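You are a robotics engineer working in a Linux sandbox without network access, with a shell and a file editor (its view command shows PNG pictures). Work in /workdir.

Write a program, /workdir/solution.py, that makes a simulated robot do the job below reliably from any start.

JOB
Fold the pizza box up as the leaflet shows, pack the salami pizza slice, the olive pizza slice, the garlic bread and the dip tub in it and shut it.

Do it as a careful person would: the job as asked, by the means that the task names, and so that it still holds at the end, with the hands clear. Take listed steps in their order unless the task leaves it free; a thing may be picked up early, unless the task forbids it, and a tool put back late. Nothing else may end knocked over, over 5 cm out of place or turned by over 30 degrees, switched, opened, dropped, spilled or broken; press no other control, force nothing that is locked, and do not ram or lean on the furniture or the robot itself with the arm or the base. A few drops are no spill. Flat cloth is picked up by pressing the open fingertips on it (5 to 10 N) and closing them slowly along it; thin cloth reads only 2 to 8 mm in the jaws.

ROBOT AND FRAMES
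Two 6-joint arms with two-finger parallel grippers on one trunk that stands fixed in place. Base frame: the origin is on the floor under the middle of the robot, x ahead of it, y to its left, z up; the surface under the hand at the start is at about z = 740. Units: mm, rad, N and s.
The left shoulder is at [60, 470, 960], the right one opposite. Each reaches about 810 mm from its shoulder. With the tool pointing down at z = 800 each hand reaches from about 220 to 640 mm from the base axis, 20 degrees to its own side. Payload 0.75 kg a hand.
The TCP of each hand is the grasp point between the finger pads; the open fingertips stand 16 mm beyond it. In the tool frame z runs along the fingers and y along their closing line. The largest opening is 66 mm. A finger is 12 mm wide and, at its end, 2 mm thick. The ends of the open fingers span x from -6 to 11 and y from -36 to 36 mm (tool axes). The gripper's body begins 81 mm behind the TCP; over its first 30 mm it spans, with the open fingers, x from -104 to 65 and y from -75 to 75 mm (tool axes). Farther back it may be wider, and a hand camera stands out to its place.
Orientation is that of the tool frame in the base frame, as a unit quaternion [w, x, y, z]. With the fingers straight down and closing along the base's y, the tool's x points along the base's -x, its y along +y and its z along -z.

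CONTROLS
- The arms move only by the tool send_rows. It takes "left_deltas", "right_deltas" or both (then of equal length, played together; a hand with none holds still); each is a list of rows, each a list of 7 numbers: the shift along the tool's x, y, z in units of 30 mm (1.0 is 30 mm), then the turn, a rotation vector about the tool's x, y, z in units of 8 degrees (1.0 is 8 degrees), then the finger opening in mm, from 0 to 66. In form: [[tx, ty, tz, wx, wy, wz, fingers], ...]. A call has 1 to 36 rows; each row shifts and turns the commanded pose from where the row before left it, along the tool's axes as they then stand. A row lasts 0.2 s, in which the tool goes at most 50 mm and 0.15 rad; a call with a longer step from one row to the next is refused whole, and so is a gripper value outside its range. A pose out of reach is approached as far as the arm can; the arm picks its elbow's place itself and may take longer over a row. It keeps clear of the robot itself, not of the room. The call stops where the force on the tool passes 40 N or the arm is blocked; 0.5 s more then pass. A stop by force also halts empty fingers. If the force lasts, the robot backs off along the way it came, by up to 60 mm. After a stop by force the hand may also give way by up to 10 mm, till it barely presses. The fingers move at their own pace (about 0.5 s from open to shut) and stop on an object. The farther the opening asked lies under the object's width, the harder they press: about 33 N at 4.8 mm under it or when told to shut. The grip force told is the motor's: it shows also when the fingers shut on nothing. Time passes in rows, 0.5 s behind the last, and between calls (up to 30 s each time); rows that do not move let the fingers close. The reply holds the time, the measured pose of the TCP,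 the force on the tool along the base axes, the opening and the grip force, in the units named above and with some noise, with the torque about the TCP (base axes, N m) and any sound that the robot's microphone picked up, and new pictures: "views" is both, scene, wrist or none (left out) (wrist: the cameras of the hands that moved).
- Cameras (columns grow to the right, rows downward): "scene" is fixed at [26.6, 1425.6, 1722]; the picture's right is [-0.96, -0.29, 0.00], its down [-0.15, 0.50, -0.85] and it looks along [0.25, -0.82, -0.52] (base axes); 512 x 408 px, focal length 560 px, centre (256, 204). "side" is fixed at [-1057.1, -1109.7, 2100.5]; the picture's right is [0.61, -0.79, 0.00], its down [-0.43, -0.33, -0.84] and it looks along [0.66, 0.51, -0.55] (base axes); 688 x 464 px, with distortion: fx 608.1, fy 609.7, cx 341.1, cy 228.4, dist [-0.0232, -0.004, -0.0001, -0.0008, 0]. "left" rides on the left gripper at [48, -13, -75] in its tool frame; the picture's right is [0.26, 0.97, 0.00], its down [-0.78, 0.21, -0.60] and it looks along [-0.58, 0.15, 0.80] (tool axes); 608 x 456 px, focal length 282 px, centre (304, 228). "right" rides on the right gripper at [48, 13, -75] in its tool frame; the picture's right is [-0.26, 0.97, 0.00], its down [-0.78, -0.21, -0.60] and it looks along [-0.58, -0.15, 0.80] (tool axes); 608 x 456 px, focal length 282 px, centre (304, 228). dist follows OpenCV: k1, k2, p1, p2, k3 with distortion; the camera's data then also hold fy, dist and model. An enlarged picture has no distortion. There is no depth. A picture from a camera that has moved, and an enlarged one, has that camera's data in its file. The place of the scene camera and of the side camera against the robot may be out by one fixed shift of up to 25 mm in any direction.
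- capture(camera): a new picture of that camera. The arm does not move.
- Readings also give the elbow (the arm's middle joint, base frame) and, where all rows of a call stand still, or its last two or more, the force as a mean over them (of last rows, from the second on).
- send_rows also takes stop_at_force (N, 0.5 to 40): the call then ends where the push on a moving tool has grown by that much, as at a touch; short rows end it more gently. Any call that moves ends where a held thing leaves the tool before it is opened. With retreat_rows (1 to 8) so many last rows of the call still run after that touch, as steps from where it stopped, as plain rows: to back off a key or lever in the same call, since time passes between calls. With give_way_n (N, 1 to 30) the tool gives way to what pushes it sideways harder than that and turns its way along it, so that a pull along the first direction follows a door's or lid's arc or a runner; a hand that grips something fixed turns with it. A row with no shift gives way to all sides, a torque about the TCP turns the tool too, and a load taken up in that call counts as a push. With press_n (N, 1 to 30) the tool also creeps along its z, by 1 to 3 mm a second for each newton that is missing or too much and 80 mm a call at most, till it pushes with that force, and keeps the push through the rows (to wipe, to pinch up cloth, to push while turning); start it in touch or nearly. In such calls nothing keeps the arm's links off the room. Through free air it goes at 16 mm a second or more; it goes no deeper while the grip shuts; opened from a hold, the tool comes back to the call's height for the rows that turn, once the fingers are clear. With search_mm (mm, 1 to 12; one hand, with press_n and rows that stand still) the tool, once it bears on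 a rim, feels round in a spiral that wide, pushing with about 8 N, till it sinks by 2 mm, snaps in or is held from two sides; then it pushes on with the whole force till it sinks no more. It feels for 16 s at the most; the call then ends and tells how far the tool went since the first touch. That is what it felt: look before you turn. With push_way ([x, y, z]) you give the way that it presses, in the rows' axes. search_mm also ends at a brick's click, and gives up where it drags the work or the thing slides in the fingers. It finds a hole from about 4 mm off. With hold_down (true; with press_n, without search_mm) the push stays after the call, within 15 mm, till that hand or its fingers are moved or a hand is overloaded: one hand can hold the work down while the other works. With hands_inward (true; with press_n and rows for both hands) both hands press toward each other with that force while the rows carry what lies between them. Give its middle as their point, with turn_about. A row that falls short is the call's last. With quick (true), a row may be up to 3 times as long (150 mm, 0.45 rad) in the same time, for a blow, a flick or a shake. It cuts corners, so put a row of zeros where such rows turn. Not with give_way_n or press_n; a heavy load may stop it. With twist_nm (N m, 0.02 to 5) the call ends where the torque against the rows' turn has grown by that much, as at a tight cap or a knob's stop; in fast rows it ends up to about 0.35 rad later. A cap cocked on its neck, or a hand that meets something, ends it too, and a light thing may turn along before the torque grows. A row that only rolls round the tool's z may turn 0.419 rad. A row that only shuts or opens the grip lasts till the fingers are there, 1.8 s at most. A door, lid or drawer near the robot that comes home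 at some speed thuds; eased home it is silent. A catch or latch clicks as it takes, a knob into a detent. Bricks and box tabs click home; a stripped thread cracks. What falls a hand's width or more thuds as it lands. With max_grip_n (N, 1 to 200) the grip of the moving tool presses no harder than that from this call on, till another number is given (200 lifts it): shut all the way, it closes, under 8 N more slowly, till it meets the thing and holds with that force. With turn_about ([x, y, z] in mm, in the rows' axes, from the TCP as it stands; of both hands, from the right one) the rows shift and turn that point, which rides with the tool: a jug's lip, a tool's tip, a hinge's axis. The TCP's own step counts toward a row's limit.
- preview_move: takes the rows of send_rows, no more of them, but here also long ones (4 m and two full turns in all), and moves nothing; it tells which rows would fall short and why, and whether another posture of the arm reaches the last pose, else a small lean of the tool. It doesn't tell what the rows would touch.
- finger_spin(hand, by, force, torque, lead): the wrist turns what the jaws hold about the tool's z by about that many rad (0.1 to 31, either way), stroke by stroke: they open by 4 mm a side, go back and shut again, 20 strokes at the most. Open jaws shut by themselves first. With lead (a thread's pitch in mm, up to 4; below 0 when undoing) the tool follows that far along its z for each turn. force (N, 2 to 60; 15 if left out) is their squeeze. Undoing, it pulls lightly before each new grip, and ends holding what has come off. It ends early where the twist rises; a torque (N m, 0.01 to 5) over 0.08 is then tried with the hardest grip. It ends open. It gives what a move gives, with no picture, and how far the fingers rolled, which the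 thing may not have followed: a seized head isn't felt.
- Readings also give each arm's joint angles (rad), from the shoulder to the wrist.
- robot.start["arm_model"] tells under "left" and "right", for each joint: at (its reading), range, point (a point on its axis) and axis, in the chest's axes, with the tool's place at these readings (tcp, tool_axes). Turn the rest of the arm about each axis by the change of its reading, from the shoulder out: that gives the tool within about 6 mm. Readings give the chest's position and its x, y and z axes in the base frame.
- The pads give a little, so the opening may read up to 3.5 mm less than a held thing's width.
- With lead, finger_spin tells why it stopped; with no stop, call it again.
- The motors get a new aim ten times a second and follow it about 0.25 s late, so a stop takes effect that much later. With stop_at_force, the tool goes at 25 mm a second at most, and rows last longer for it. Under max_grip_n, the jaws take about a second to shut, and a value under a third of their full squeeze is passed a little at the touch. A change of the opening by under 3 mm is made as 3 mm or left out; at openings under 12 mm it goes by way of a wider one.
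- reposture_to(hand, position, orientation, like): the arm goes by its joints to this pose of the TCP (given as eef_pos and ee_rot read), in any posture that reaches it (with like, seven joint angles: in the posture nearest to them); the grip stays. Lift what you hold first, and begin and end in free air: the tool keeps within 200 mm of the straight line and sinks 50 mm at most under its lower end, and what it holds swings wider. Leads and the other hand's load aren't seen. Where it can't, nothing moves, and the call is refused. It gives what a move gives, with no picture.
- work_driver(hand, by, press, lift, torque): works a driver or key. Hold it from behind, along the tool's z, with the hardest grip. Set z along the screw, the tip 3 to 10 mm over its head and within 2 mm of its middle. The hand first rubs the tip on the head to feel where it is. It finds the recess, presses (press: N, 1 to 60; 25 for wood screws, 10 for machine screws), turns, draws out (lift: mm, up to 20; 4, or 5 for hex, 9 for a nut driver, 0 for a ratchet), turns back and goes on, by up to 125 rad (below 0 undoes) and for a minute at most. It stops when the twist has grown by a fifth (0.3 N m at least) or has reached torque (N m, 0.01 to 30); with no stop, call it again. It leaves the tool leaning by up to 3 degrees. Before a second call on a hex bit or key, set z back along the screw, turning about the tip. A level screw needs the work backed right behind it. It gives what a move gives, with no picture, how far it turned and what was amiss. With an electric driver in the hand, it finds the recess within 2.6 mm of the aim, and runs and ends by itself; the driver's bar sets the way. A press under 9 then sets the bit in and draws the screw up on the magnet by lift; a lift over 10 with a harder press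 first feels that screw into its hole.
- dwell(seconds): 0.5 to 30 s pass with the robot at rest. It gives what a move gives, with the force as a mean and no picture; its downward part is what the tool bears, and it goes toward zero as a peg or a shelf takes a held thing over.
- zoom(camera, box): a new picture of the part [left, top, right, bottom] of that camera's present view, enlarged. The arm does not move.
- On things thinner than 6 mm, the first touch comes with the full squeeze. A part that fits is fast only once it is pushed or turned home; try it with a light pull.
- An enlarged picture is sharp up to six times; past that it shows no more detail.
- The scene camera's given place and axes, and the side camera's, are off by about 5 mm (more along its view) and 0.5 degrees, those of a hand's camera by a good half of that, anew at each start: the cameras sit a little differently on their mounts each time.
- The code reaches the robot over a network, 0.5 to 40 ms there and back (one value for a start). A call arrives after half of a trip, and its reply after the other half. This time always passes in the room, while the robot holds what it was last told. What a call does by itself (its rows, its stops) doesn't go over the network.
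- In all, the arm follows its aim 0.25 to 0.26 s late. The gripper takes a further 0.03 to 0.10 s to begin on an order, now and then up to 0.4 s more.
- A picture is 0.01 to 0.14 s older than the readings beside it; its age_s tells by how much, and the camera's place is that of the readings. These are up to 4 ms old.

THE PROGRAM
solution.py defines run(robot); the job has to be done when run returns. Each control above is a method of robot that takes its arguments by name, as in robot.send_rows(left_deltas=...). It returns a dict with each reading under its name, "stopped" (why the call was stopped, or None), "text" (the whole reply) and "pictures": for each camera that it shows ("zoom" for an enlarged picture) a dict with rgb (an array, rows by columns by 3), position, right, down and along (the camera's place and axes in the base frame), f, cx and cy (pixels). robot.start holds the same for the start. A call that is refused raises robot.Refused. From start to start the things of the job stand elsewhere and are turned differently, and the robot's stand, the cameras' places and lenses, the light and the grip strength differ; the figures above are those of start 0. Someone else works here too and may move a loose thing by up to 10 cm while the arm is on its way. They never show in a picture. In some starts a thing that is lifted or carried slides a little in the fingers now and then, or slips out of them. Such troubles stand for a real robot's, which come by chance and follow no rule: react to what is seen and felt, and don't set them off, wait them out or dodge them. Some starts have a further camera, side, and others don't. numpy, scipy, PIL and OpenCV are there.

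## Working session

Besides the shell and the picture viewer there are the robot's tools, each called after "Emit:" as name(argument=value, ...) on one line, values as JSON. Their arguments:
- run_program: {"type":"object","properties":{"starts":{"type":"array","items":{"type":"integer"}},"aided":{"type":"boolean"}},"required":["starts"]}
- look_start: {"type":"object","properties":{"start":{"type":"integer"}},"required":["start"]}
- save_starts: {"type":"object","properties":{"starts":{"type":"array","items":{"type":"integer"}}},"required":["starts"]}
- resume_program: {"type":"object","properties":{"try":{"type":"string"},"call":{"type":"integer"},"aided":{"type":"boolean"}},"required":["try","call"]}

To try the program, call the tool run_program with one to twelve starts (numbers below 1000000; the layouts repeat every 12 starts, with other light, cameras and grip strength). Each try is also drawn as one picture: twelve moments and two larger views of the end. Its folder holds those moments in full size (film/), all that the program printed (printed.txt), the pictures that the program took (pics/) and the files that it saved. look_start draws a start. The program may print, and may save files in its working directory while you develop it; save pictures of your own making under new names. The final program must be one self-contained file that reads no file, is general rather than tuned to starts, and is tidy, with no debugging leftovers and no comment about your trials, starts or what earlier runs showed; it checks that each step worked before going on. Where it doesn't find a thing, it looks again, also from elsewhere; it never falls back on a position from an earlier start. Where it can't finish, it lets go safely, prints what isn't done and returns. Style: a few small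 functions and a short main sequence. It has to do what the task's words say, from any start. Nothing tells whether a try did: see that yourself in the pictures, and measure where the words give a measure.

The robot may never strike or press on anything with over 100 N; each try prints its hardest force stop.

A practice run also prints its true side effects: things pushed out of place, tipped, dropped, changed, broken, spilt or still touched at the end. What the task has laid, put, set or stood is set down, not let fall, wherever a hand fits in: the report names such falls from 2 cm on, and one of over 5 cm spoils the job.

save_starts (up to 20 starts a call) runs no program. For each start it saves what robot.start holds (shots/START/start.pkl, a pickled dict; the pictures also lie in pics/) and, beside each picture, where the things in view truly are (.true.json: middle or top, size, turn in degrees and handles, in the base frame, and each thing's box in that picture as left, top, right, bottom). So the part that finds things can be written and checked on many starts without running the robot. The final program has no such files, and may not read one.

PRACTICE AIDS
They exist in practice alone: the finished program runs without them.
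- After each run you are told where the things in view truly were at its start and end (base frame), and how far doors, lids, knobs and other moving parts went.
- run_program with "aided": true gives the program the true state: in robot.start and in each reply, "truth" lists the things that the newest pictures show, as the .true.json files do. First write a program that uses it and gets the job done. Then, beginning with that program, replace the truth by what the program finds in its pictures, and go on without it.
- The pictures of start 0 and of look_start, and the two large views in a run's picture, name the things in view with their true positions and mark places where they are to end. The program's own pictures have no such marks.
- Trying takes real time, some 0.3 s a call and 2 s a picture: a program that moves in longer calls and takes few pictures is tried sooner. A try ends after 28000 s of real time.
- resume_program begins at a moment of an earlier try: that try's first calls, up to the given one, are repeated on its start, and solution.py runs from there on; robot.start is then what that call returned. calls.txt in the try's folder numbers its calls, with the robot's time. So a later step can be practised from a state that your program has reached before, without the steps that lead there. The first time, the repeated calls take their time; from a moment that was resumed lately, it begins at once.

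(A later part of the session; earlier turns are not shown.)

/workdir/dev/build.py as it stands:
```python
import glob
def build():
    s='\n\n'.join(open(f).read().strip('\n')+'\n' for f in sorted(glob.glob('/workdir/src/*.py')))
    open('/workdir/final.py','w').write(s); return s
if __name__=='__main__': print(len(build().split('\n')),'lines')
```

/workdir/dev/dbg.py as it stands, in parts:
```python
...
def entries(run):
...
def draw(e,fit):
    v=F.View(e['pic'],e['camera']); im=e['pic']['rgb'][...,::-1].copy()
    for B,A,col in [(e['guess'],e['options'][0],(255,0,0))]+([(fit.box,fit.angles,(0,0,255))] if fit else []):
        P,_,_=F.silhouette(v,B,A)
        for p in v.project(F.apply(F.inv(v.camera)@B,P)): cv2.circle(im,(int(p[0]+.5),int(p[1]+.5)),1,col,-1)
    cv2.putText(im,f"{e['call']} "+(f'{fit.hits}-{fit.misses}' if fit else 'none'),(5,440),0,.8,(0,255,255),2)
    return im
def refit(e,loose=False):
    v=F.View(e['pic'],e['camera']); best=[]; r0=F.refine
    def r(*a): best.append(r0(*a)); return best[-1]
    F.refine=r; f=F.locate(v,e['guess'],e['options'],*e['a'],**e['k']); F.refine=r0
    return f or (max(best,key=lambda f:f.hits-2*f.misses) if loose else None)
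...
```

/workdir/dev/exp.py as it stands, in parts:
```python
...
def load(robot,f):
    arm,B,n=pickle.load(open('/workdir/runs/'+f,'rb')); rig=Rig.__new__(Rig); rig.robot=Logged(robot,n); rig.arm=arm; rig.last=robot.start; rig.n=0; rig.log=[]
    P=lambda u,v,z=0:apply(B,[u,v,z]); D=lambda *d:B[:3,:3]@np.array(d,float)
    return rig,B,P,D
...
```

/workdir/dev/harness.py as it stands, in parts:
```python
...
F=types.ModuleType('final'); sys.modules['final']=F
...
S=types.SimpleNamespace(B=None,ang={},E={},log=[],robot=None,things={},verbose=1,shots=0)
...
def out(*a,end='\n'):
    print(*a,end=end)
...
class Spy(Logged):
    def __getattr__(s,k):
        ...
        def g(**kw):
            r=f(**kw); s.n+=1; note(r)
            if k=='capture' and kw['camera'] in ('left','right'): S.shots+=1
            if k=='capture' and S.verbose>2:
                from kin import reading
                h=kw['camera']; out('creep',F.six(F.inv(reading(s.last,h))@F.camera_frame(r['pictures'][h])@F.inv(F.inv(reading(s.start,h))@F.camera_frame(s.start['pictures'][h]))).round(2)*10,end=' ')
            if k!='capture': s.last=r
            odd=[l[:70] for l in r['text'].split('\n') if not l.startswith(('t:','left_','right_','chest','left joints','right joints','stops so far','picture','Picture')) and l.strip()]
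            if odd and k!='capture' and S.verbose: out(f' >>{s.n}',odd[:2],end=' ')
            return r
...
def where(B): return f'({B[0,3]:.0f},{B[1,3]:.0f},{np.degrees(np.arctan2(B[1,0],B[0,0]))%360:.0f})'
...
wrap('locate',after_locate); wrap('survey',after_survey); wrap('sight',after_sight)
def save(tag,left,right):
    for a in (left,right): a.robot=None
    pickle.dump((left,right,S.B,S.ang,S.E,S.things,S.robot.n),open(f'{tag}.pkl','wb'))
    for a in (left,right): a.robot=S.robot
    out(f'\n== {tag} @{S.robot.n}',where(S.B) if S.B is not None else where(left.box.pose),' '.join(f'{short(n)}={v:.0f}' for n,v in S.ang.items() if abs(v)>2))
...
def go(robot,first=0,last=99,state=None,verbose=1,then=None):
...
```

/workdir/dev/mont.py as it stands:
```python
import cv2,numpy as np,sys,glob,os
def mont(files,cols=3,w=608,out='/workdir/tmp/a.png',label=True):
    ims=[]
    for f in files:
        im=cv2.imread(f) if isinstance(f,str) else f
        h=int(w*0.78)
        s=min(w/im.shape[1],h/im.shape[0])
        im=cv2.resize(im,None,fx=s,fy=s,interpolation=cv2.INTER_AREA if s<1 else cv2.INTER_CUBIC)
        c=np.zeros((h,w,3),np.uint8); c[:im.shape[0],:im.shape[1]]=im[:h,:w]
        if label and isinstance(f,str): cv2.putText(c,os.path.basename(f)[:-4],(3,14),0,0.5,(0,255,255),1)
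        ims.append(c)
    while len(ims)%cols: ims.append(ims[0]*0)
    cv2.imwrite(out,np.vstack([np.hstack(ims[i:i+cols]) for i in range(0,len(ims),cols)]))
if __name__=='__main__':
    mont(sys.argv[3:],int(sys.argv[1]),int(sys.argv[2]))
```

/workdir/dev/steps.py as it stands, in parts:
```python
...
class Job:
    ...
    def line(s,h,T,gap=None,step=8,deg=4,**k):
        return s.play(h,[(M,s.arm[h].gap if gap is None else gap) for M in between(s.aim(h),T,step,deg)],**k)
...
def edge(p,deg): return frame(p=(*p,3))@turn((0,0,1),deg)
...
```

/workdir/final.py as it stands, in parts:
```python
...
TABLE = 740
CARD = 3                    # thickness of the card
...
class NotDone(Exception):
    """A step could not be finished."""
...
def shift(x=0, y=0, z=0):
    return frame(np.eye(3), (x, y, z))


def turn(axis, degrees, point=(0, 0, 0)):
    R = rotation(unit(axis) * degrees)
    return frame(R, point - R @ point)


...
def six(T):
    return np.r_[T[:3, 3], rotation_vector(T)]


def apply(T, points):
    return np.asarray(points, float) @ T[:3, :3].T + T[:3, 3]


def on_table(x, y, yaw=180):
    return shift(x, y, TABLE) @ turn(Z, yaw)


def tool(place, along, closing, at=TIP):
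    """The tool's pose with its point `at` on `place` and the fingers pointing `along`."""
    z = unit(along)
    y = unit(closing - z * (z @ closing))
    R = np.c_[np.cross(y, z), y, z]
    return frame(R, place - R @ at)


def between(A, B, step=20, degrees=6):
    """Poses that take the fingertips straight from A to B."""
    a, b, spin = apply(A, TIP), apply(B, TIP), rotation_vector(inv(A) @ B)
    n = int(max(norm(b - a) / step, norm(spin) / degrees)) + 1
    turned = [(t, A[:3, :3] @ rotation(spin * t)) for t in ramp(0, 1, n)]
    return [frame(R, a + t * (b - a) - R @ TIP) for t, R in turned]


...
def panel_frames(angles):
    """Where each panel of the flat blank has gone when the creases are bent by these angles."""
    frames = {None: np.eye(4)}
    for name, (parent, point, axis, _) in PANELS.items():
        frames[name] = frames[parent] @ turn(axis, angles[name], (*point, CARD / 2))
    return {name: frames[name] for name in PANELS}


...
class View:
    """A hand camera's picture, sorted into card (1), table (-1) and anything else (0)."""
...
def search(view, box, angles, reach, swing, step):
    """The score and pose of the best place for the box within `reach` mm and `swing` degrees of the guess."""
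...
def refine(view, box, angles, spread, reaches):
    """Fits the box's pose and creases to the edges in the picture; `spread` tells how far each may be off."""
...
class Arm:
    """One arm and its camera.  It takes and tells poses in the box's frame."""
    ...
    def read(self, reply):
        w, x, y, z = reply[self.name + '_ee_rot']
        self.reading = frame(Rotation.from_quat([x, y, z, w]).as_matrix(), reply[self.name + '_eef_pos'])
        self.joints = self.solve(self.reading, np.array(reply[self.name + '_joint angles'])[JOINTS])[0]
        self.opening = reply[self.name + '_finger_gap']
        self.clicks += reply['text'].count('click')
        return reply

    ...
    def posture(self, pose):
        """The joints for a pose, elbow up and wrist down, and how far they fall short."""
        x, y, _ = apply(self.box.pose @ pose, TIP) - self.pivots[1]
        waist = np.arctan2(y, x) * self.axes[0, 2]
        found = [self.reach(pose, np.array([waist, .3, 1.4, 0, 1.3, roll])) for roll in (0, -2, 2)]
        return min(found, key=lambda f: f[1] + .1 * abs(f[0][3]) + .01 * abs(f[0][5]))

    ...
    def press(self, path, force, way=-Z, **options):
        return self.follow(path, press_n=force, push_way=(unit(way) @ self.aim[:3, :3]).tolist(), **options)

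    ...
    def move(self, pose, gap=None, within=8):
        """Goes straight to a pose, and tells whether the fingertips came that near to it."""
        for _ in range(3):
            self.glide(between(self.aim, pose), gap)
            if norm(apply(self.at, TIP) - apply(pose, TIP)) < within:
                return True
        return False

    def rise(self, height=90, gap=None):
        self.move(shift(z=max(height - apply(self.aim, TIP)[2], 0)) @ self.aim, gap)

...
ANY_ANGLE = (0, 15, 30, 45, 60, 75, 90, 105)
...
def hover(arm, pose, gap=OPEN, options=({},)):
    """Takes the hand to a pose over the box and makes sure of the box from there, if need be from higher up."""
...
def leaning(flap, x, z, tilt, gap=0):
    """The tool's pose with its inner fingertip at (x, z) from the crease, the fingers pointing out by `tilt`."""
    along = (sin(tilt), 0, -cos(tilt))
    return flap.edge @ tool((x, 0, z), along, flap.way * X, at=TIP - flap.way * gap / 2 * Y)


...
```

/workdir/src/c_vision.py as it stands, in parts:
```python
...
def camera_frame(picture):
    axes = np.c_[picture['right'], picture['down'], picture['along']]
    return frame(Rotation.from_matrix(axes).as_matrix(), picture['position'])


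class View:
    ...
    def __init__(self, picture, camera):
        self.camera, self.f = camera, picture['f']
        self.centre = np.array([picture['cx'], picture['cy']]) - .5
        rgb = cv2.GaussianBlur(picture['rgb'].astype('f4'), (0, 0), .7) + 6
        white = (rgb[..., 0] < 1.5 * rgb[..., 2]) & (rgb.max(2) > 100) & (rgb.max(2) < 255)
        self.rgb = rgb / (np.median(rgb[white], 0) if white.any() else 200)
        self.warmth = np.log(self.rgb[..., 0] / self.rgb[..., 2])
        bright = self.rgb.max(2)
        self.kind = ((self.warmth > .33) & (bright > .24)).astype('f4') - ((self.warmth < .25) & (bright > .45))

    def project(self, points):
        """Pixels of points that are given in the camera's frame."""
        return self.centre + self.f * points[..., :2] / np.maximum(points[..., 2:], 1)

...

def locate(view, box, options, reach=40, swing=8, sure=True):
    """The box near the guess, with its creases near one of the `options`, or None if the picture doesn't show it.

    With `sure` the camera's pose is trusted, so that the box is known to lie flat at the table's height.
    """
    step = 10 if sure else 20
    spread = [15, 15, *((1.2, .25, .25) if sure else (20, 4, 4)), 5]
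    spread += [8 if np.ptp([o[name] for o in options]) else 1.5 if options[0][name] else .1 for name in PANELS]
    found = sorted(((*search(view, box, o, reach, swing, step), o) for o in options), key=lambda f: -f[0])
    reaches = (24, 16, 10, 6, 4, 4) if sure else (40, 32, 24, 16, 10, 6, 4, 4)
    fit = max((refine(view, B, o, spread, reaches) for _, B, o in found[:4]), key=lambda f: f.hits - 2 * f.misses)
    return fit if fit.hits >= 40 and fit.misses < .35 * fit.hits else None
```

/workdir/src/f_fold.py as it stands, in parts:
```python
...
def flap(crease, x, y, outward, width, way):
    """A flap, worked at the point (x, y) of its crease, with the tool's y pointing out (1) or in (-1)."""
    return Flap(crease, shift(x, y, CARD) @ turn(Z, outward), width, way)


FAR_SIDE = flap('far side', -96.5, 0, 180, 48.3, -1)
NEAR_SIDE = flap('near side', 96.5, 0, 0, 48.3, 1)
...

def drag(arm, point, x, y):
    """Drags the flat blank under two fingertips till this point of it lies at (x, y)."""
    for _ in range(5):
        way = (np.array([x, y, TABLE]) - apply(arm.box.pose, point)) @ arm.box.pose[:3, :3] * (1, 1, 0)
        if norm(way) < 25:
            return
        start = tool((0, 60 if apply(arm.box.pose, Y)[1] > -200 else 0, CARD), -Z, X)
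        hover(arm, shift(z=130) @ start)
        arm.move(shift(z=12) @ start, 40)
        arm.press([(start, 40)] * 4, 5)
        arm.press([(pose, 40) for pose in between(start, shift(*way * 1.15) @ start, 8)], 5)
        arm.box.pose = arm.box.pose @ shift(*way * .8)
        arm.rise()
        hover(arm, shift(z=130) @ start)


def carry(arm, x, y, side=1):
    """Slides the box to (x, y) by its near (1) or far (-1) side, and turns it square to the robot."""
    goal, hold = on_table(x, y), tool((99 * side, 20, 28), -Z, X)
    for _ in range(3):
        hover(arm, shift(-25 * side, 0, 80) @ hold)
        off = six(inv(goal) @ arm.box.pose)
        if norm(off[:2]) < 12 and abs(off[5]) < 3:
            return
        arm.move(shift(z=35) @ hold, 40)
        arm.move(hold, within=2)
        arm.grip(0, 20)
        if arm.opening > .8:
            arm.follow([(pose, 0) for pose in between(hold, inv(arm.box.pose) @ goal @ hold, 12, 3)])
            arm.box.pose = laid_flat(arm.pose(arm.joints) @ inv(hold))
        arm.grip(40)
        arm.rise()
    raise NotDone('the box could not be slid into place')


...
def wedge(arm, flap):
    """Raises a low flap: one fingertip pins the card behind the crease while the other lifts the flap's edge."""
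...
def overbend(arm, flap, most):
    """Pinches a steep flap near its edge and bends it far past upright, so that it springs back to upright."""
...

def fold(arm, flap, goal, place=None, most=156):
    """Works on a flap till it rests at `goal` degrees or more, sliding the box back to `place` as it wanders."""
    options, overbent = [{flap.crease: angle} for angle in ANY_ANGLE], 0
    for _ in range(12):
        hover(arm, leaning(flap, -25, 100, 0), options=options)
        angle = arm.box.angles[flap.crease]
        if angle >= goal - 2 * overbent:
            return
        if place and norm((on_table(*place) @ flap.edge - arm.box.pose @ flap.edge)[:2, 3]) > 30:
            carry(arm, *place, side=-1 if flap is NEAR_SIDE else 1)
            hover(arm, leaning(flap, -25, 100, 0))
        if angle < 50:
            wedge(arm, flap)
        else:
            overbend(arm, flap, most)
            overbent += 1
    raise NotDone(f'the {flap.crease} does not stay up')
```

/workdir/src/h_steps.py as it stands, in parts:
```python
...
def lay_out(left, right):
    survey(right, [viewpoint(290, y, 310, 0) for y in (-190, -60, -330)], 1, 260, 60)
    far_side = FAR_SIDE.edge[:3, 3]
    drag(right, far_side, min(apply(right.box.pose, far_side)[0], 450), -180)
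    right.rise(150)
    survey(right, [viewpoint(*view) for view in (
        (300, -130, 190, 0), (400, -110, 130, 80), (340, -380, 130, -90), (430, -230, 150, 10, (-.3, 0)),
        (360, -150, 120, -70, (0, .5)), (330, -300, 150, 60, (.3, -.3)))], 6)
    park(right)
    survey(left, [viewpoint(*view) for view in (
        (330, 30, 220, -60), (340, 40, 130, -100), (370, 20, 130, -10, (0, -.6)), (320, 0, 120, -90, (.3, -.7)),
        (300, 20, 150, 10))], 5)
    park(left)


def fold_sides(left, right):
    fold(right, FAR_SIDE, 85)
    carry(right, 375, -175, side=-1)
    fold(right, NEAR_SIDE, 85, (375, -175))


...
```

View /workdir/tmp/a.png

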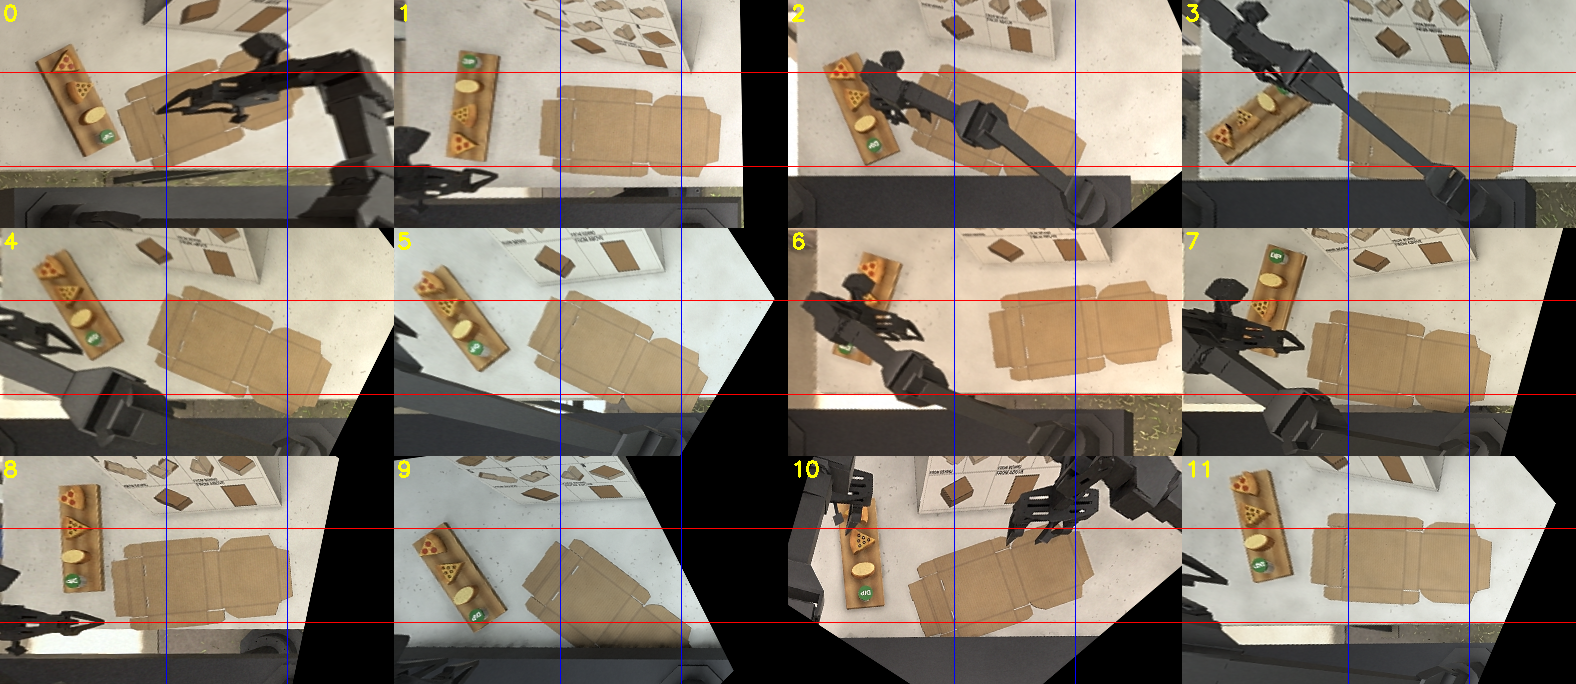

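```bash
cd /workdir; cat > tmp/t5.py <<'E'
import sys; sys.path.insert(0,'dev')
from dbg import *
for e in entries('067_start0'):
    if e['fit'] is None:
        v=F.View(e['pic'],e['camera']); o=e['options'][0]
        sc,B=F.search(v,e['guess'],o,80,10,20); print(sc,F.six(F.inv(e['guess'])@B), F.search(v,e['guess'],o,0,0,20)[0])
        spread=[15,15,20,4,4,5]+[.1]*len(F.PANELS)
        for R in ((40, 32, 24, 16, 10, 6, 4, 4),(24,16,10,6,4,4)):
            f=F.refine(v,e['guess'],o,spread,R); print(f.hits,f.misses,F.six(F.inv(e['guess'])@f.box))
        cv2.imwrite(f"tmp/k{e['call']}.png",(v.kind*120+128).astype('u1'))
mont(['tmp/k19.png','tmp/k21.png'],2,500)
E
python3 tmp/t5.py
```

```text
-3.6048828125 [-80.  -0.   0.   0.   0.   0.] -34.513671875
0 67 [ 0. -0.  0.  0.  0.  0.]
0 67 [ 0. -0.  0.  0.  0.  0.]
24.5193359375 [ -0.  40.   0.   0.   0. -10.] 21.08203125
126 0 [ 3.3 -2.4  0.9 -0.4 -0.3 -0.2]
126 0 [ 3.3 -2.4  0.9 -0.4 -0.3 -0.2]
```

View /workdir/tmp/a.png

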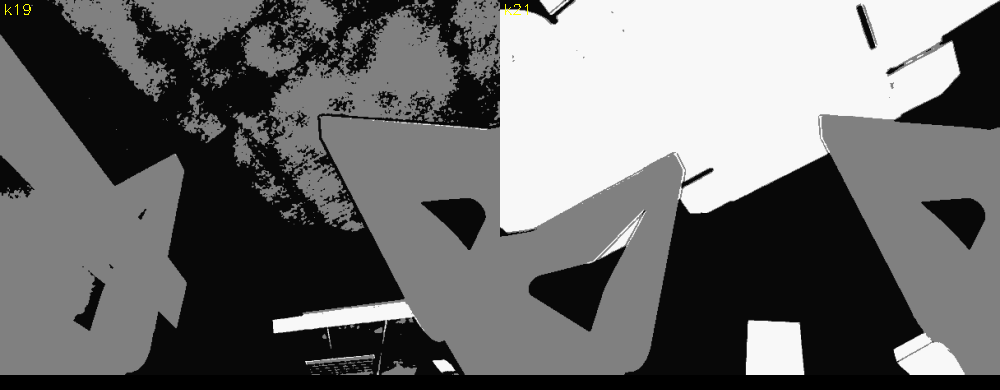

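```bash
cd /workdir; python3 - <<'E'
s=open('src/c_vision.py').read()
s=s.replace('''        white = (rgb[..., 0] < 1.5 * rgb[..., 2]) & (rgb.max(2) > 100) & (rgb.max(2) < 255)
        self.rgb = rgb / (np.median(rgb[white], 0) if white.any() else 200)
''','''        self.rgb = rgb / np.median(rgb[rgb[..., 2] >= .85 * np.percentile(rgb[..., 2], 97)], 0)
''')
s=s.replace('''    found = sorted(((*search(view, box, o, reach, swing, step), o) for o in options), key=lambda f: -f[0])
    reaches = (24, 16, 10, 6, 4, 4) if sure else (40, 32, 24, 16, 10, 6, 4, 4)
    fit = max((refine(view, B, o, spread, reaches) for _, B, o in found[:4]), key=lambda f: f.hits - 2 * f.misses)
''','''    found = sorted(((*search(view, box, o, reach, swing, step), o) for o in options), key=lambda f: -f[0])
    starts = [(B, o) for _, B, o in found[:4]] + [(box, o) for *_, o in found[:2]]
    reaches = (24, 16, 10, 6, 4, 4) if sure else (40, 32, 24, 16, 10, 6, 4, 4)
    fit = max((refine(view, B, o, spread, reaches) for B, o in starts), key=lambda f: f.hits - 2 * f.misses)
''')
open('src/c_vision.py','w').write(s)
s=open('src/h_steps.py').read()
s=s.replace("375, -175","400, -160")
open('src/h_steps.py','w').write(s)
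s=open('src/f_fold.py').read()
s=s.replace("flap.edge)[:2, 3]) > 30","flap.edge)[:2, 3]) > 25")
open('src/f_fold.py','w').write(s)
E
cat > tmp/t5.py <<'E'
import sys; sys.path.insert(0,'dev')
from dbg import *
ims=[]
for e in entries('067_start0'):
    f=refit(e); print(e['call'],f and (int(f.hits),int(f.misses)),end='; ')
    if e['call'] in (19,23,35,10): ims.append(F.View(e['pic'],e['camera']).kind)
for i in range(12):
    r=pickle.load(open(f'shots/{i}/start.pkl','rb')); pic=r['pictures']['right']; v=F.View(pic,F.camera_frame(pic)); ims.append(v.kind)
    f=F.locate(v,F.on_table(400,-130),[dict.fromkeys(F.PANELS,0.)],260,60,False); print(i,f and (where(f.box),int(f.hits),int(f.misses)),end='; ')
mont([cv2.cvtColor((k*120+128).astype('u1'),cv2.COLOR_GRAY2BGR) for k in ims],4,300)
E
python3 tmp/t5.py
```

```text
2 (351, 1); 4 (125, 0); 10 (114, 2); 12 (111, 6); 15 (204, 10); 17 (80, 1); 19 (100, 9); 21 (125, 0); 23 (101, 6); 25 (134, 1); 29 (353, 2); 31 (305, 6); 33 (143, 5); 35 (268, 3); 37 (49, 1); 0 ('(408,-46,201)', 415, 2); 1 ('(394,-124,179)', 328, 4); 2 ('(391,-52,157)', 260, 2); 3 ('(377,-143,174)', 118, 10); 4 ('(425,-137,160)', 439, 8); 5 ('(441,-142,153)', 318, 20); 6 ('(438,-333,188)', 238, 0); 7 ('(349,-72,175)', 179, 3); 8 ('(396,-14,186)', 309, 12); 9 ('(325,-108,147)', 266, 0); 10 ('(348,-61,197)', 256, 2); 11 ('(468,-107,175)', 377, 7); 
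```

View /workdir/tmp/a.png

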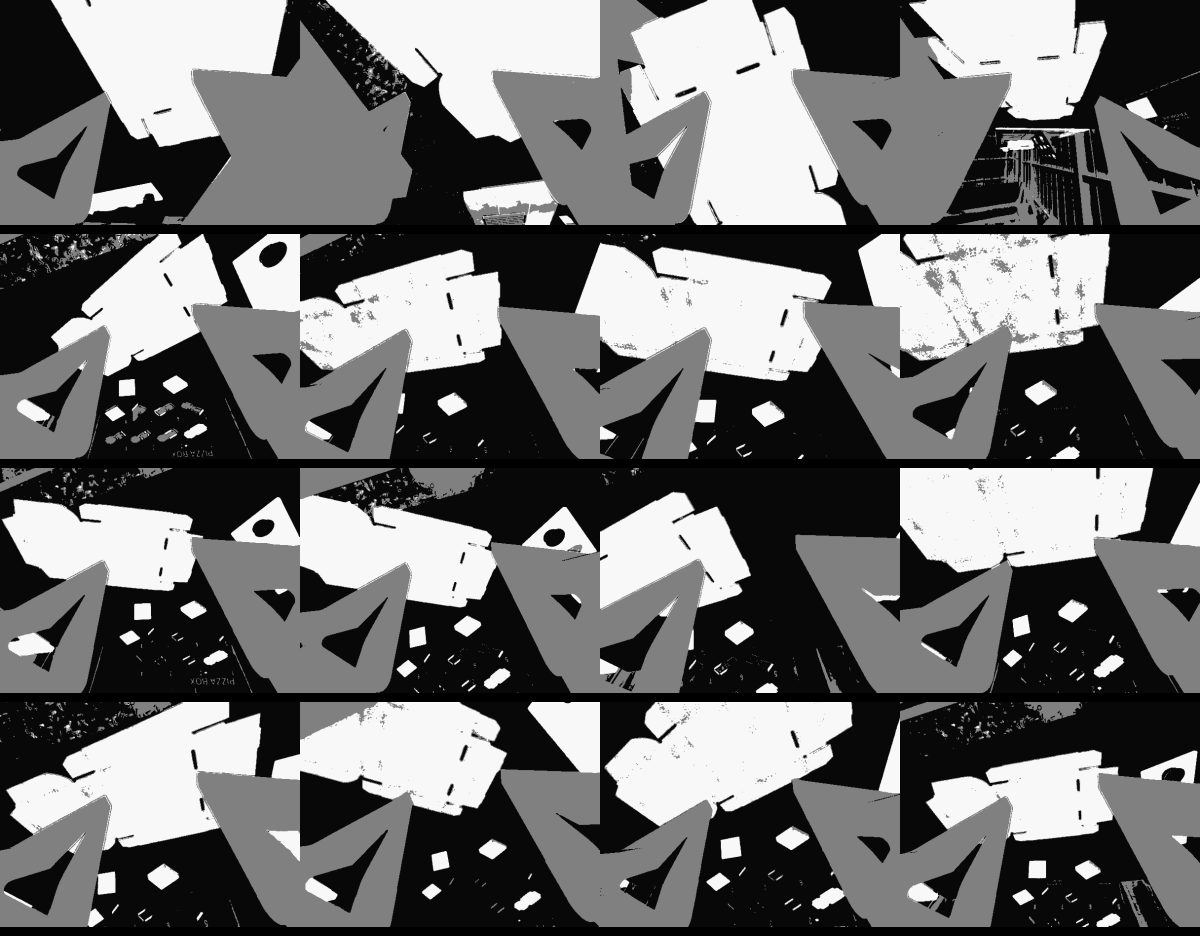

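```bash
cd /workdir; sed -i 's/self.warmth > .33/self.warmth > .24/; s/self.warmth < .25/self.warmth < .19/' src/c_vision.py; cat > solution.py <<'E'
import sys; sys.path.insert(0,'/workdir/dev')
from harness import *
def run(robot): go(robot,1,1,'067_start0/s0.pkl',verbose=2)
E
```

```text
(no output)
```

Emit:
resume_program(try="067_start0", call=39, aided=true)

```text
start 0: the program ran to its end; ended at 428 s after 238 calls; force stops 0; side effects: none; picture: runs/068_start0/film.png
truly, at the start (base frame, mm): pizza box middle [426.0, -43.0, 741.0], turned -160.0 degrees; salami pizza slice middle [577.0, 375.0, 762.0], turned -150.0 degrees; pizza box inside top [427.0, -45.0, 743.0], turned -160.0 degrees; olive pizza slice middle [501.0, 317.0, 762.0], turned 25.0 degrees; garlic bread middle [415.0, 284.0, 761.0], turned 123.0 degrees; dip tub middle [346.0, 249.0, 763.0], turned 117.0 degrees; pizza board middle [472.0, 312.0, 746.0], turned 117.0 degrees; pizza box inner wall middle [364.0, 126.0, 741.0], turned to 0.0 degrees (shut 90.0, open 0.0); pizza box right front ear middle [269.0, 35.0, 741.0], turned to -0.0 degrees (shut 90.0, open 0.0); pizza box right side middle [313.0, -85.0, 741.0], turned to 0.0 degrees (shut 90.0, open 0.0); pizza box wall top middle [373.0, 100.0, 741.0], turned to 0.0 degrees (shut 90.0, open 0.0); pizza box front wall middle [383.0, 75.0, 741.0], turned to -0.0 degrees (shut 90.0, open 0.0); pizza box left front ear middle [495.0, 118.0, 741.0], turned to -0.0 degrees (shut 90.0, open 0.0); pizza box right back ear middle [357.0, -203.0, 741.0], turned to 0.0 degrees (shut 90.0, open 0.0); pizza box back wall middle [470.0, -162.0, 741.0], turned to -0.0 degrees (shut 90.0, open 0.0); pizza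 box left side middle [540.0, -2.0, 741.0], turned to 0.0 degrees (shut 90.0, open 0.0)
truly, at the end (base frame, mm): pizza box middle [277.0, -244.0, 741.0], turned -154.0 degrees; salami pizza slice middle [577.0, 375.0, 762.0], turned -150.0 degrees; pizza box inside top [277.0, -246.0, 743.0], turned -154.0 degrees; olive pizza slice middle [501.0, 317.0, 762.0], turned 25.0 degrees; garlic bread middle [415.0, 284.0, 761.0], turned 123.0 degrees; dip tub middle [346.0, 249.0, 763.0], turned 117.0 degrees; pizza box left front ear middle [325.0, -78.0, 754.0], turned to 0.3 degrees (shut 90.0, open 0.0); pizza box left side middle [382.0, -193.0, 754.0], turned to 31.7 degrees (shut 90.0, open 0.0); pizza box front wall middle [221.0, -131.0, 742.0], turned to 0.0 degrees (shut 90.0, open 0.0); pizza box wall top middle [209.0, -107.0, 742.0], turned to -0.0 degrees (shut 90.0, open 0.0); pizza box inner wall middle [197.0, -83.0, 742.0], turned to -0.0 degrees (shut 90.0, open 0.0); pizza board middle [472.0, 312.0, 746.0], turned 117.0 degrees; pizza box left back ear middle [437.0, -305.0, 754.0], turned to 0.6 degrees (shut 90.0, open 0.0); pizza box right front ear middle [112.0, -183.0, 741.0], turned to -0.2 degrees (shut 90.0, open 0.0); pizza box back wall middle [332.0, -357.0, 741.0], turned to 0.0 degrees (shut 90.0, open 0.0); pizza box right side middle [168.0, -298.0, 742.0], turned to 0.2 degrees (shut 90.0, open 0.0)
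truly, parts that move: pizza box inner wall turns from 90 (shut) to 0 (open) degrees: 0 at the start, 0 to 0 on the way, -0 at the end; pizza box right front ear turns from 90 (shut) to 0 (open) degrees: -0 at the start, -0.2 to -0 on the way, -0.2 at the end; pizza box right side turns from 90 (shut) to 0 (open) degrees: 0 at the start, 0 to 0.3 on the way, 0.2 at the end; pizza box wall top turns from 90 (shut) to 0 (open) degrees: 0 at the start, -0.1 to 0 on the way, -0 at the end; pizza box front wall turns from 90 (shut) to 0 (open) degrees: -0 at the start, -0 to 0.4 on the way, 0 at the end; pizza box left front ear turns from 90 (shut) to 0 (open) degrees: -0 at the start, -0 to 0.3 on the way, 0.3 at the end; pizza box right back ear turns from 90 (shut) to 0 (open) degrees: 0 at the start, 0 to 0.7 on the way, 0.4 at the end; pizza box back wall turns from 90 (shut) to 0 (open) degrees: -0 at the start, -0 to 0.2 on the way, 0 at the end
[fs=1/0 e1,-1,-0 h92-0] [fs=2/0 e1,-1,-0 h87-0] [fs=1/0 e-0,-1,-0 h89-0] [fs=17/15 e0,-1,-0 h96-2] [fs=24/27 e0,-2,-0 h133-0]  >>158 ['right hand out of reach, approached as far as the arm can: row 1 (row '] [fs=20/37 e2,-2,-1 h123-7]  >>175 ['right hand out of reach, approached as far as the arm can: row 1 (row ']  >>176 ['right hand out of reach, approached as far as the arm can: row 1 (row ']  >>177 ['right hand out of reach, approached as far as the arm can: row 1 (row '] [fs=20/37 e1,-2,-1 h120-7]  >>192 ['right hand out of reach, approached as far as the arm can: row 1 (row ']  >>193 ['right hand out of reach, approached as far as the arm can: row 1 (row ']  >>194 ['right hand out of reach, approached as far as the arm can: row 1 (row '] [fs=19/39 e1,-3,-1 h118-8]  >>209 ['right hand out of reach, approached as far as the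 arm can: row 1 (row ']  >>210 ['right hand out of reach, approached as far as the arm can: row 1 (row ']  >>211 ['right hand out of reach, approached as far as the arm can: row 1 (row '] [fs=19/39 e2,-4,-1 h114-9]  >>227 ['right hand out of reach, approached as far as the arm can: row 1 (row ']  >>228 ['right hand out of reach, approached as far as the arm can: row 1 (row ']  >>229 ['right hand out of reach, approached as far as the arm can: row 1 (row '] [fs=110/39 e-48,-0,0 h137-21] [fs=40/39 e0,-1,0 h72-1] [fs=43/39 e-1,0,0 h72-0]  >>248 ['right hand out of reach, approached as far as the arm can: row 1 (row ']  >>249 ['right hand out of reach, approached as far as the arm can: row 1 (row ']  >>250 ['right hand out of reach, approached as far as the arm can: row 1 (row '] [fs=108/42 e-45,4,-0 h124-17] [e-40,13,-0 h63-10]  NOFIT@263 [e-38,-111,-0 h48-1]  NOFIT@267  NOFIT@269  NOFIT@271  NOFIT@273  NOFIT@275  NOFIT@277 
NOT DONE: the box was lost from sight

== fail @277 (277,-244,206) fs=32
459s
```

```bash
cd /workdir; python3 - <<'E'
import sys; sys.path.insert(0,'dev')
from dbg import *
L=entries('068_start0'); print([(e['call'],round(e['ang']['far side'])) for e in L])
sel=[L[i] for i in (0,3,4,5,9,10)]
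mont([draw(e,e['fit']) for e in sel],3,520)
E
```

```text
[(41, 0), (72, 0), (103, 0), (128, 15), (145, 27), (162, 37), (179, 37), (196, 39), (213, 39), (231, 39), (233, 39), (235, 39), (252, 42), (254, 42), (263, 32), (265, 32), (267, 32), (269, 32), (271, 32), (273, 32), (275, 32), (277, 32)]
```

View /workdir/tmp/a.png

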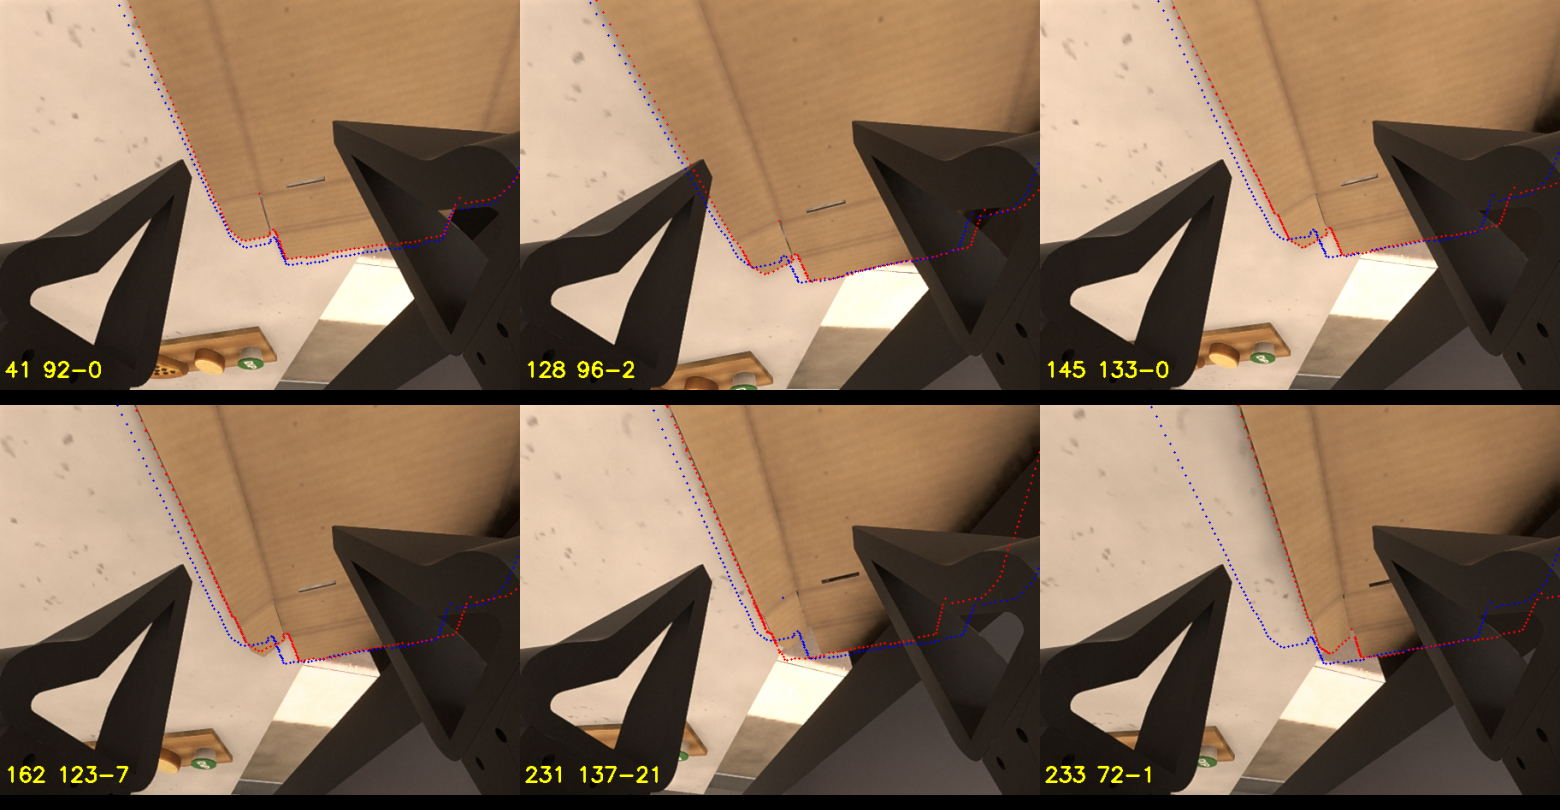

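```bash
cd /workdir; sed -n '156,160p;173,178p' runs/068_start0/calls.txt; python3 - <<'E'
import sys; sys.path.insert(0,'dev')
from dbg import *
left,right,*_=pickle.load(open('runs/068_start0/fail.pkl','rb'))
L=entries('068_start0')
for e in L[:9]: print(e['call'],where(e['B']),end=' ')
right.box.pose=L[5]['fit'].box
for x,z,t in ((-30,1,0),(-35,1,15),(-40,1,30),(-40,-20,30),(-42,12,30),(-30,75,15)):
    print(right.posture(F.leaning(F.FAR_SIDE,x,z,t,66))[0].round(2).tolist())
E
python3 dev/mont.py 3 500 $(ls runs/068_start0/film/* | sed -n '5p;7p;9p')
```

```text
156 244.7 s dwell
157 245.6 s send_rows
158 246.4 s send_rows
159 248.1 s send_rows
160 248.8 s send_rows
173 269.4 s dwell
174 270.5 s send_rows
175 271.2 s send_rows
176 272.0 s send_rows
177 272.7 s send_rows
178 277.5 s send_rows
41 (338,-220,203) 72 (325,-225,204) 103 (312,-230,206) 128 (303,-233,206) 145 (293,-241,208) 162 (282,-249,210) 179 (273,-255,211) 196 (264,-261,213) 213 (256,-271,215) [0.69, 0.56, 1.85, 0.06, 0.75, -1.39]
[0.73, 0.43, 2.11, -0.11, 0.37, -1.2]
[0.78, 0.36, 2.34, -1.94, 0.16, 0.66]
[0.78, 0.44, 2.34, -2.27, 0.2, 1.0]
[0.78, 0.32, 2.35, -1.72, 0.15, 0.44]
[0.73, 0.25, 2.06, -0.04, 0.6, -1.28]
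```

View /workdir/tmp/a.png

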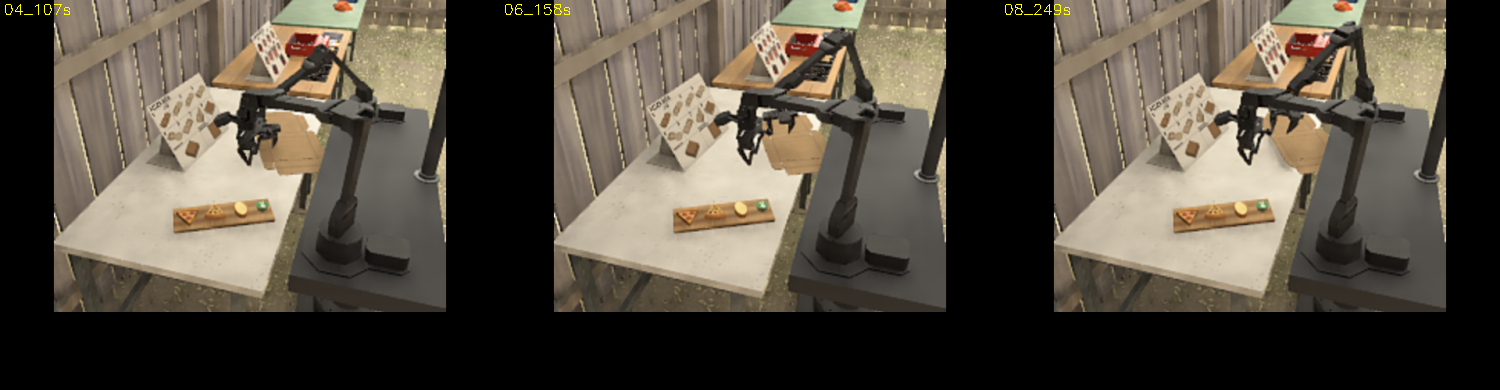

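```bash
cd /workdir; python3 - <<'E'
s=open('src/c_vision.py').read()
s=s.replace('''def locate(''','''def overlap(view, box, angles):
    """By how many pixels the card outweighs the table within the box's outline."""
    covered = np.zeros(view.kind.shape, np.uint8)
    for k, T in enumerate(panel_frames(angles).values()):
        pixels = view.project(apply(inv(view.camera) @ box @ T, RIM_POINTS[RIM_PANELS == k]))
        for face in (pixels[::2], pixels[1::2]):
            cv2.fillPoly(covered, [np.int32(np.clip(face, -3e3, 3e3) * 16)], 1, shift=4)
    return view.kind[covered > 0].sum()


def locate(''')
s=s.replace('''    fit = max((refine(view, B, o, spread, reaches) for B, o in starts), key=lambda f: f.hits - 2 * f.misses)
    return fit if fit.hits >= 40 and fit.misses < .35 * fit.hits else None
''','''    fits = [refine(view, B, o, spread, reaches) for B, o in starts]
    fits = [fit for fit in fits if fit.hits >= 40 and fit.misses < .35 * fit.hits]
    return max(fits, key=lambda fit: overlap(view, fit.box, fit.angles), default=None)
''')
open('src/c_vision.py','w').write(s)
E
cat > tmp/t5.py <<'E'
import sys; sys.path.insert(0,'dev')
from dbg import *
for e in entries('068_start0')[:14]:
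    v=F.View(e['pic'],e['camera']); best=[]; r0=F.refine
    def r(*a): best.append(r0(*a)); return best[-1]
    t=time.time(); F.refine=r; f=F.locate(v,e['guess'],e['options'],*e['a'],**e['k']); F.refine=r0; t=time.time()-t
    o=[F.overlap(v,f.box,f.angles) for f in best]
    print(e['call'],round(e['ang']['far side']),f and round(f.angles['far side']),f'{t:.1f}s',[(round(f.angles['far side']),int(f.hits),int(f.misses),int(x-max(o))) for f,x in zip(best,o)])
E
python3 tmp/t5.py
```

```text
41 0 0 1.2s [(40, 70, 18, -557), (0, 91, 1, -1), (1, 92, 0, -46), (45, 71, 17, -640), (41, 71, 17, -554), (0, 91, 1, 0)]
72 0 1 1.2s [(45, 64, 20, -744), (1, 87, 1, 0), (2, 87, 0, -26), (106, 51, 31, -2191), (45, 64, 20, -737), (1, 87, 1, -47)]
103 0 1 1.2s [(44, 67, 19, -784), (1, 89, 0, -20), (2, 89, 0, -16), (106, 52, 27, -2240), (45, 65, 21, -810), (1, 89, 1, 0)]
128 15 15 1.2s [(17, 96, 2, -28), (15, 89, 1, -2), (14, 89, 1, -7), (106, 54, 31, -2927), (17, 95, 2, -38), (15, 89, 1, 0)]
145 27 31 1.2s [(27, 109, 0, -33), (24, 133, 0, -80), (10, 84, 7, -202), (31, 91, 0, 0), (27, 108, 0, -39), (24, 133, 0, -81)]
162 37 37 1.2s [(37, 86, 0, -27), (20, 123, 7, -187), (103, 54, 16, -1184), (5, 79, 10, -347), (37, 86, 0, 0), (18, 122, 8, -206)]
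179 37 37 1.2s [(37, 82, 0, -24), (20, 120, 7, -222), (7, 76, 9, -356), (41, 80, 0, -9), (37, 80, 0, 0), (20, 119, 7, -225)]
196 39 42 1.2s [(39, 81, 0, -8), (103, 48, 19, -1086), (19, 118, 8, -259), (42, 78, 0, 0), (39, 81, 0, -15), (106, 17, 71, -20953)]
213 39 38 1.2s [(38, 78, 2, -4), (19, 114, 9, -246), (2, 72, 11, -409), (42, 76, 2, -18), (38, 78, 2, 0), (16, 112, 10, -314)]
231 39 41 1.2s [(38, 76, 1, -39), (16, 107, 13, -375), (110, 137, 21, -1198), (41, 75, 0, 0), (38, 74, 2, -38), (17, 111, 8, -298)]
233 39 38 1.2s [(110, 59, 15, -893), (41, 71, 1, -8), (40, 72, 1, -8), (38, 70, 3, 0), (110, 59, 15, -889), (60, 9, 69, -19699)]
235 39 38 1.2s [(38, 73, 1, 0), (103, 45, 17, -1005), (43, 72, 0, -7), (18, 86, 16, -249), (38, 73, 1, -34), (107, 13, 70, -22852)]
252 42 45 1.2s [(41, 71, 0, -18), (108, 51, 38, -1189), (15, 91, 27, -348), (45, 71, 1, 0), (30, 10, 93, -17230), (108, 124, 17, -1230)]
254 42 108 0.3s [(108, 62, 12, -17), (108, 63, 10, 0)]
```

```bash
cd /workdir; sed -i 's/spread += \[8 if/spread += [20 if/' src/c_vision.py; python3 tmp/t5.py | cut -c1-22 | tr '\n' ' '
python3 - <<'E'
s=open('/workdir/src/f_fold.py').read()
a=s.index('def drag('); b=s.index('def carry(')
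s=s[:a]+'''def drag(arm, x, y):
    """Drags the flat blank under two fingertips till its far side lies at (x, y) and faces clear of the arm's line."""
    for _ in range(8):
        pose = arm.box.pose
        askew = six(inv(on_table(0, 0, 174)) @ pose)[5]
        way = (np.array([x, y, TABLE]) - (pose @ FAR_SIDE.edge)[:3, 3]) @ pose[:3, :3] * (1, 1, 0)
        if norm(way) > 25:
            start = tool((0, 40, CARD), -Z, X)
        elif askew > 7:
            start, way = tool((0, 300, CARD), -Z, X), apply(turn(Z, -askew), 300 * Y) - 300 * Y
        else:
            return
        hover(arm, shift(z=130) @ start)
        arm.move(shift(z=12) @ start, 40)
        arm.press([(start, 40)] * 4, 5)
        arm.press([(pose, 40) for pose in between(start, shift(*way * 1.1) @ start, 8)], 5)
        arm.box.pose = arm.box.pose @ (turn(Z, -askew) if start[1, 3] > 200 else shift(*way))
        arm.rise()
        hover(arm, shift(z=130) @ start)
    raise NotDone('the blank could not be dragged into place')


'''+s[b:]
a=s.index('def fold(')
s=s[:a]+'''def fold(arm, flap, goal, put_back, most=156):
    """Works on a flap till it rests at `goal` degrees or more; `put_back` returns the box to where this is done."""
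    options, overbent = [{flap.crease: angle} for angle in ANY_ANGLE], 0
    put_back()
    place = arm.box.pose @ flap.edge
    for _ in range(12):
        hover(arm, leaning(flap, -25, 100, 0), options=options)
        angle = arm.box.angles[flap.crease]
        if angle >= goal - 2 * overbent:
            return
        if norm((arm.box.pose @ flap.edge - place)[:2, 3]) > 30:
            put_back()
            hover(arm, leaning(flap, -25, 100, 0))
        if angle < 50:
            wedge(arm, flap)
        else:
            overbend(arm, flap, most)
            overbent += 1
    raise NotDone(f'the {flap.crease} does not stay up')
'''
open('/workdir/src/f_fold.py','w').write(s)
s=open('/workdir/src/h_steps.py').read()
s=s.replace('''    far_side = FAR_SIDE.edge[:3, 3]
    drag(right, far_side, min(apply(right.box.pose, far_side)[0], 450), -180)
''','''    drag(right, 460, -170)
''')
s=s.replace('''    fold(right, FAR_SIDE, 85)
    carry(right, 400, -160, side=-1)
    fold(right, NEAR_SIDE, 85, (400, -160))
''','''    fold(right, FAR_SIDE, 85, lambda: drag(right, 460, -170))
    fold(right, NEAR_SIDE, 85, lambda: carry(right, 395, -160, side=-1))
''')
open('/workdir/src/h_steps.py','w').write(s)
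s=open('/workdir/dev/harness.py').read()
s=s.replace("def save(tag",'''def watch(name):
    f=getattr(F,name)
    def g(arm,flap,*a,**k):
        S.flap=flap; S.first=True
        if S.verbose>1: out('\\n'+name[:2],end=' ')
        try: return f(arm,flap,*a,**k)
        finally: S.flap=None
    setattr(F,name,g)
S.flap=None; watch('wedge'); watch('overbend')
def spy_follow(arm,path,**k):
    ok=follow0(arm,path,**k); fl=S.flap
    if fl and S.verbose>1 and S.B is not None and ('max_grip_n' in k and ('press_n' in k or path[-1][1]==0) or S.verbose>2 and 'press_n' in k):
        T=F.inv(fl.edge)@F.inv(S.B)@S.E[arm.name]@arm.pose(arm.joints); p=F.apply(T,F.TIP-fl.way*arm.opening/2*F.Y); o=F.apply(T,F.TIP+fl.way*arm.opening/2*F.Y)
        out(f"<{S.ang[fl.crease]:.0f} g{arm.opening:.0f}/{S.robot.last[arm.name+'_grip_force']:.0f} t{np.degrees(np.arcsin(T[0,2])):.1f} {p[0]:.0f},{p[2]:.1f} o{o[2]:.1f}>",end='')
    return ok
follow0=F.Arm.follow; F.Arm.follow=spy_follow
def save(tag''').replace("S.verbose>2:\n                from kin","S.verbose>5:\n                from kin")
open('/workdir/dev/harness.py','w').write(s)
E
cat > solution.py <<'E'
import sys; sys.path.insert(0,'/workdir/dev')
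from harness import *
def run(robot): go(robot,1,1,'067_start0/s0.pkl',verbose=2)
E
```

```text
41 0 0 1.1s [(1, 92, 0 72 0 1 1.1s [(1, 87, 1 103 0 1 1.1s [(1, 89,  128 15 15 1.1s [(16, 8 145 27 28 1.1s [(27, 1 162 37 37 1.1s [(37, 8 179 37 38 1.1s [(37, 8 196 39 39 1.1s [(40, 7 213 39 39 1.1s [(39, 7 231 39 40 1.1s [(39, 7 233 39 39 1.1s [(113,  235 39 41 1.1s [(40, 7 252 42 43 1.1s [(42, 7 254 42 108 0.3s [(108, 
```

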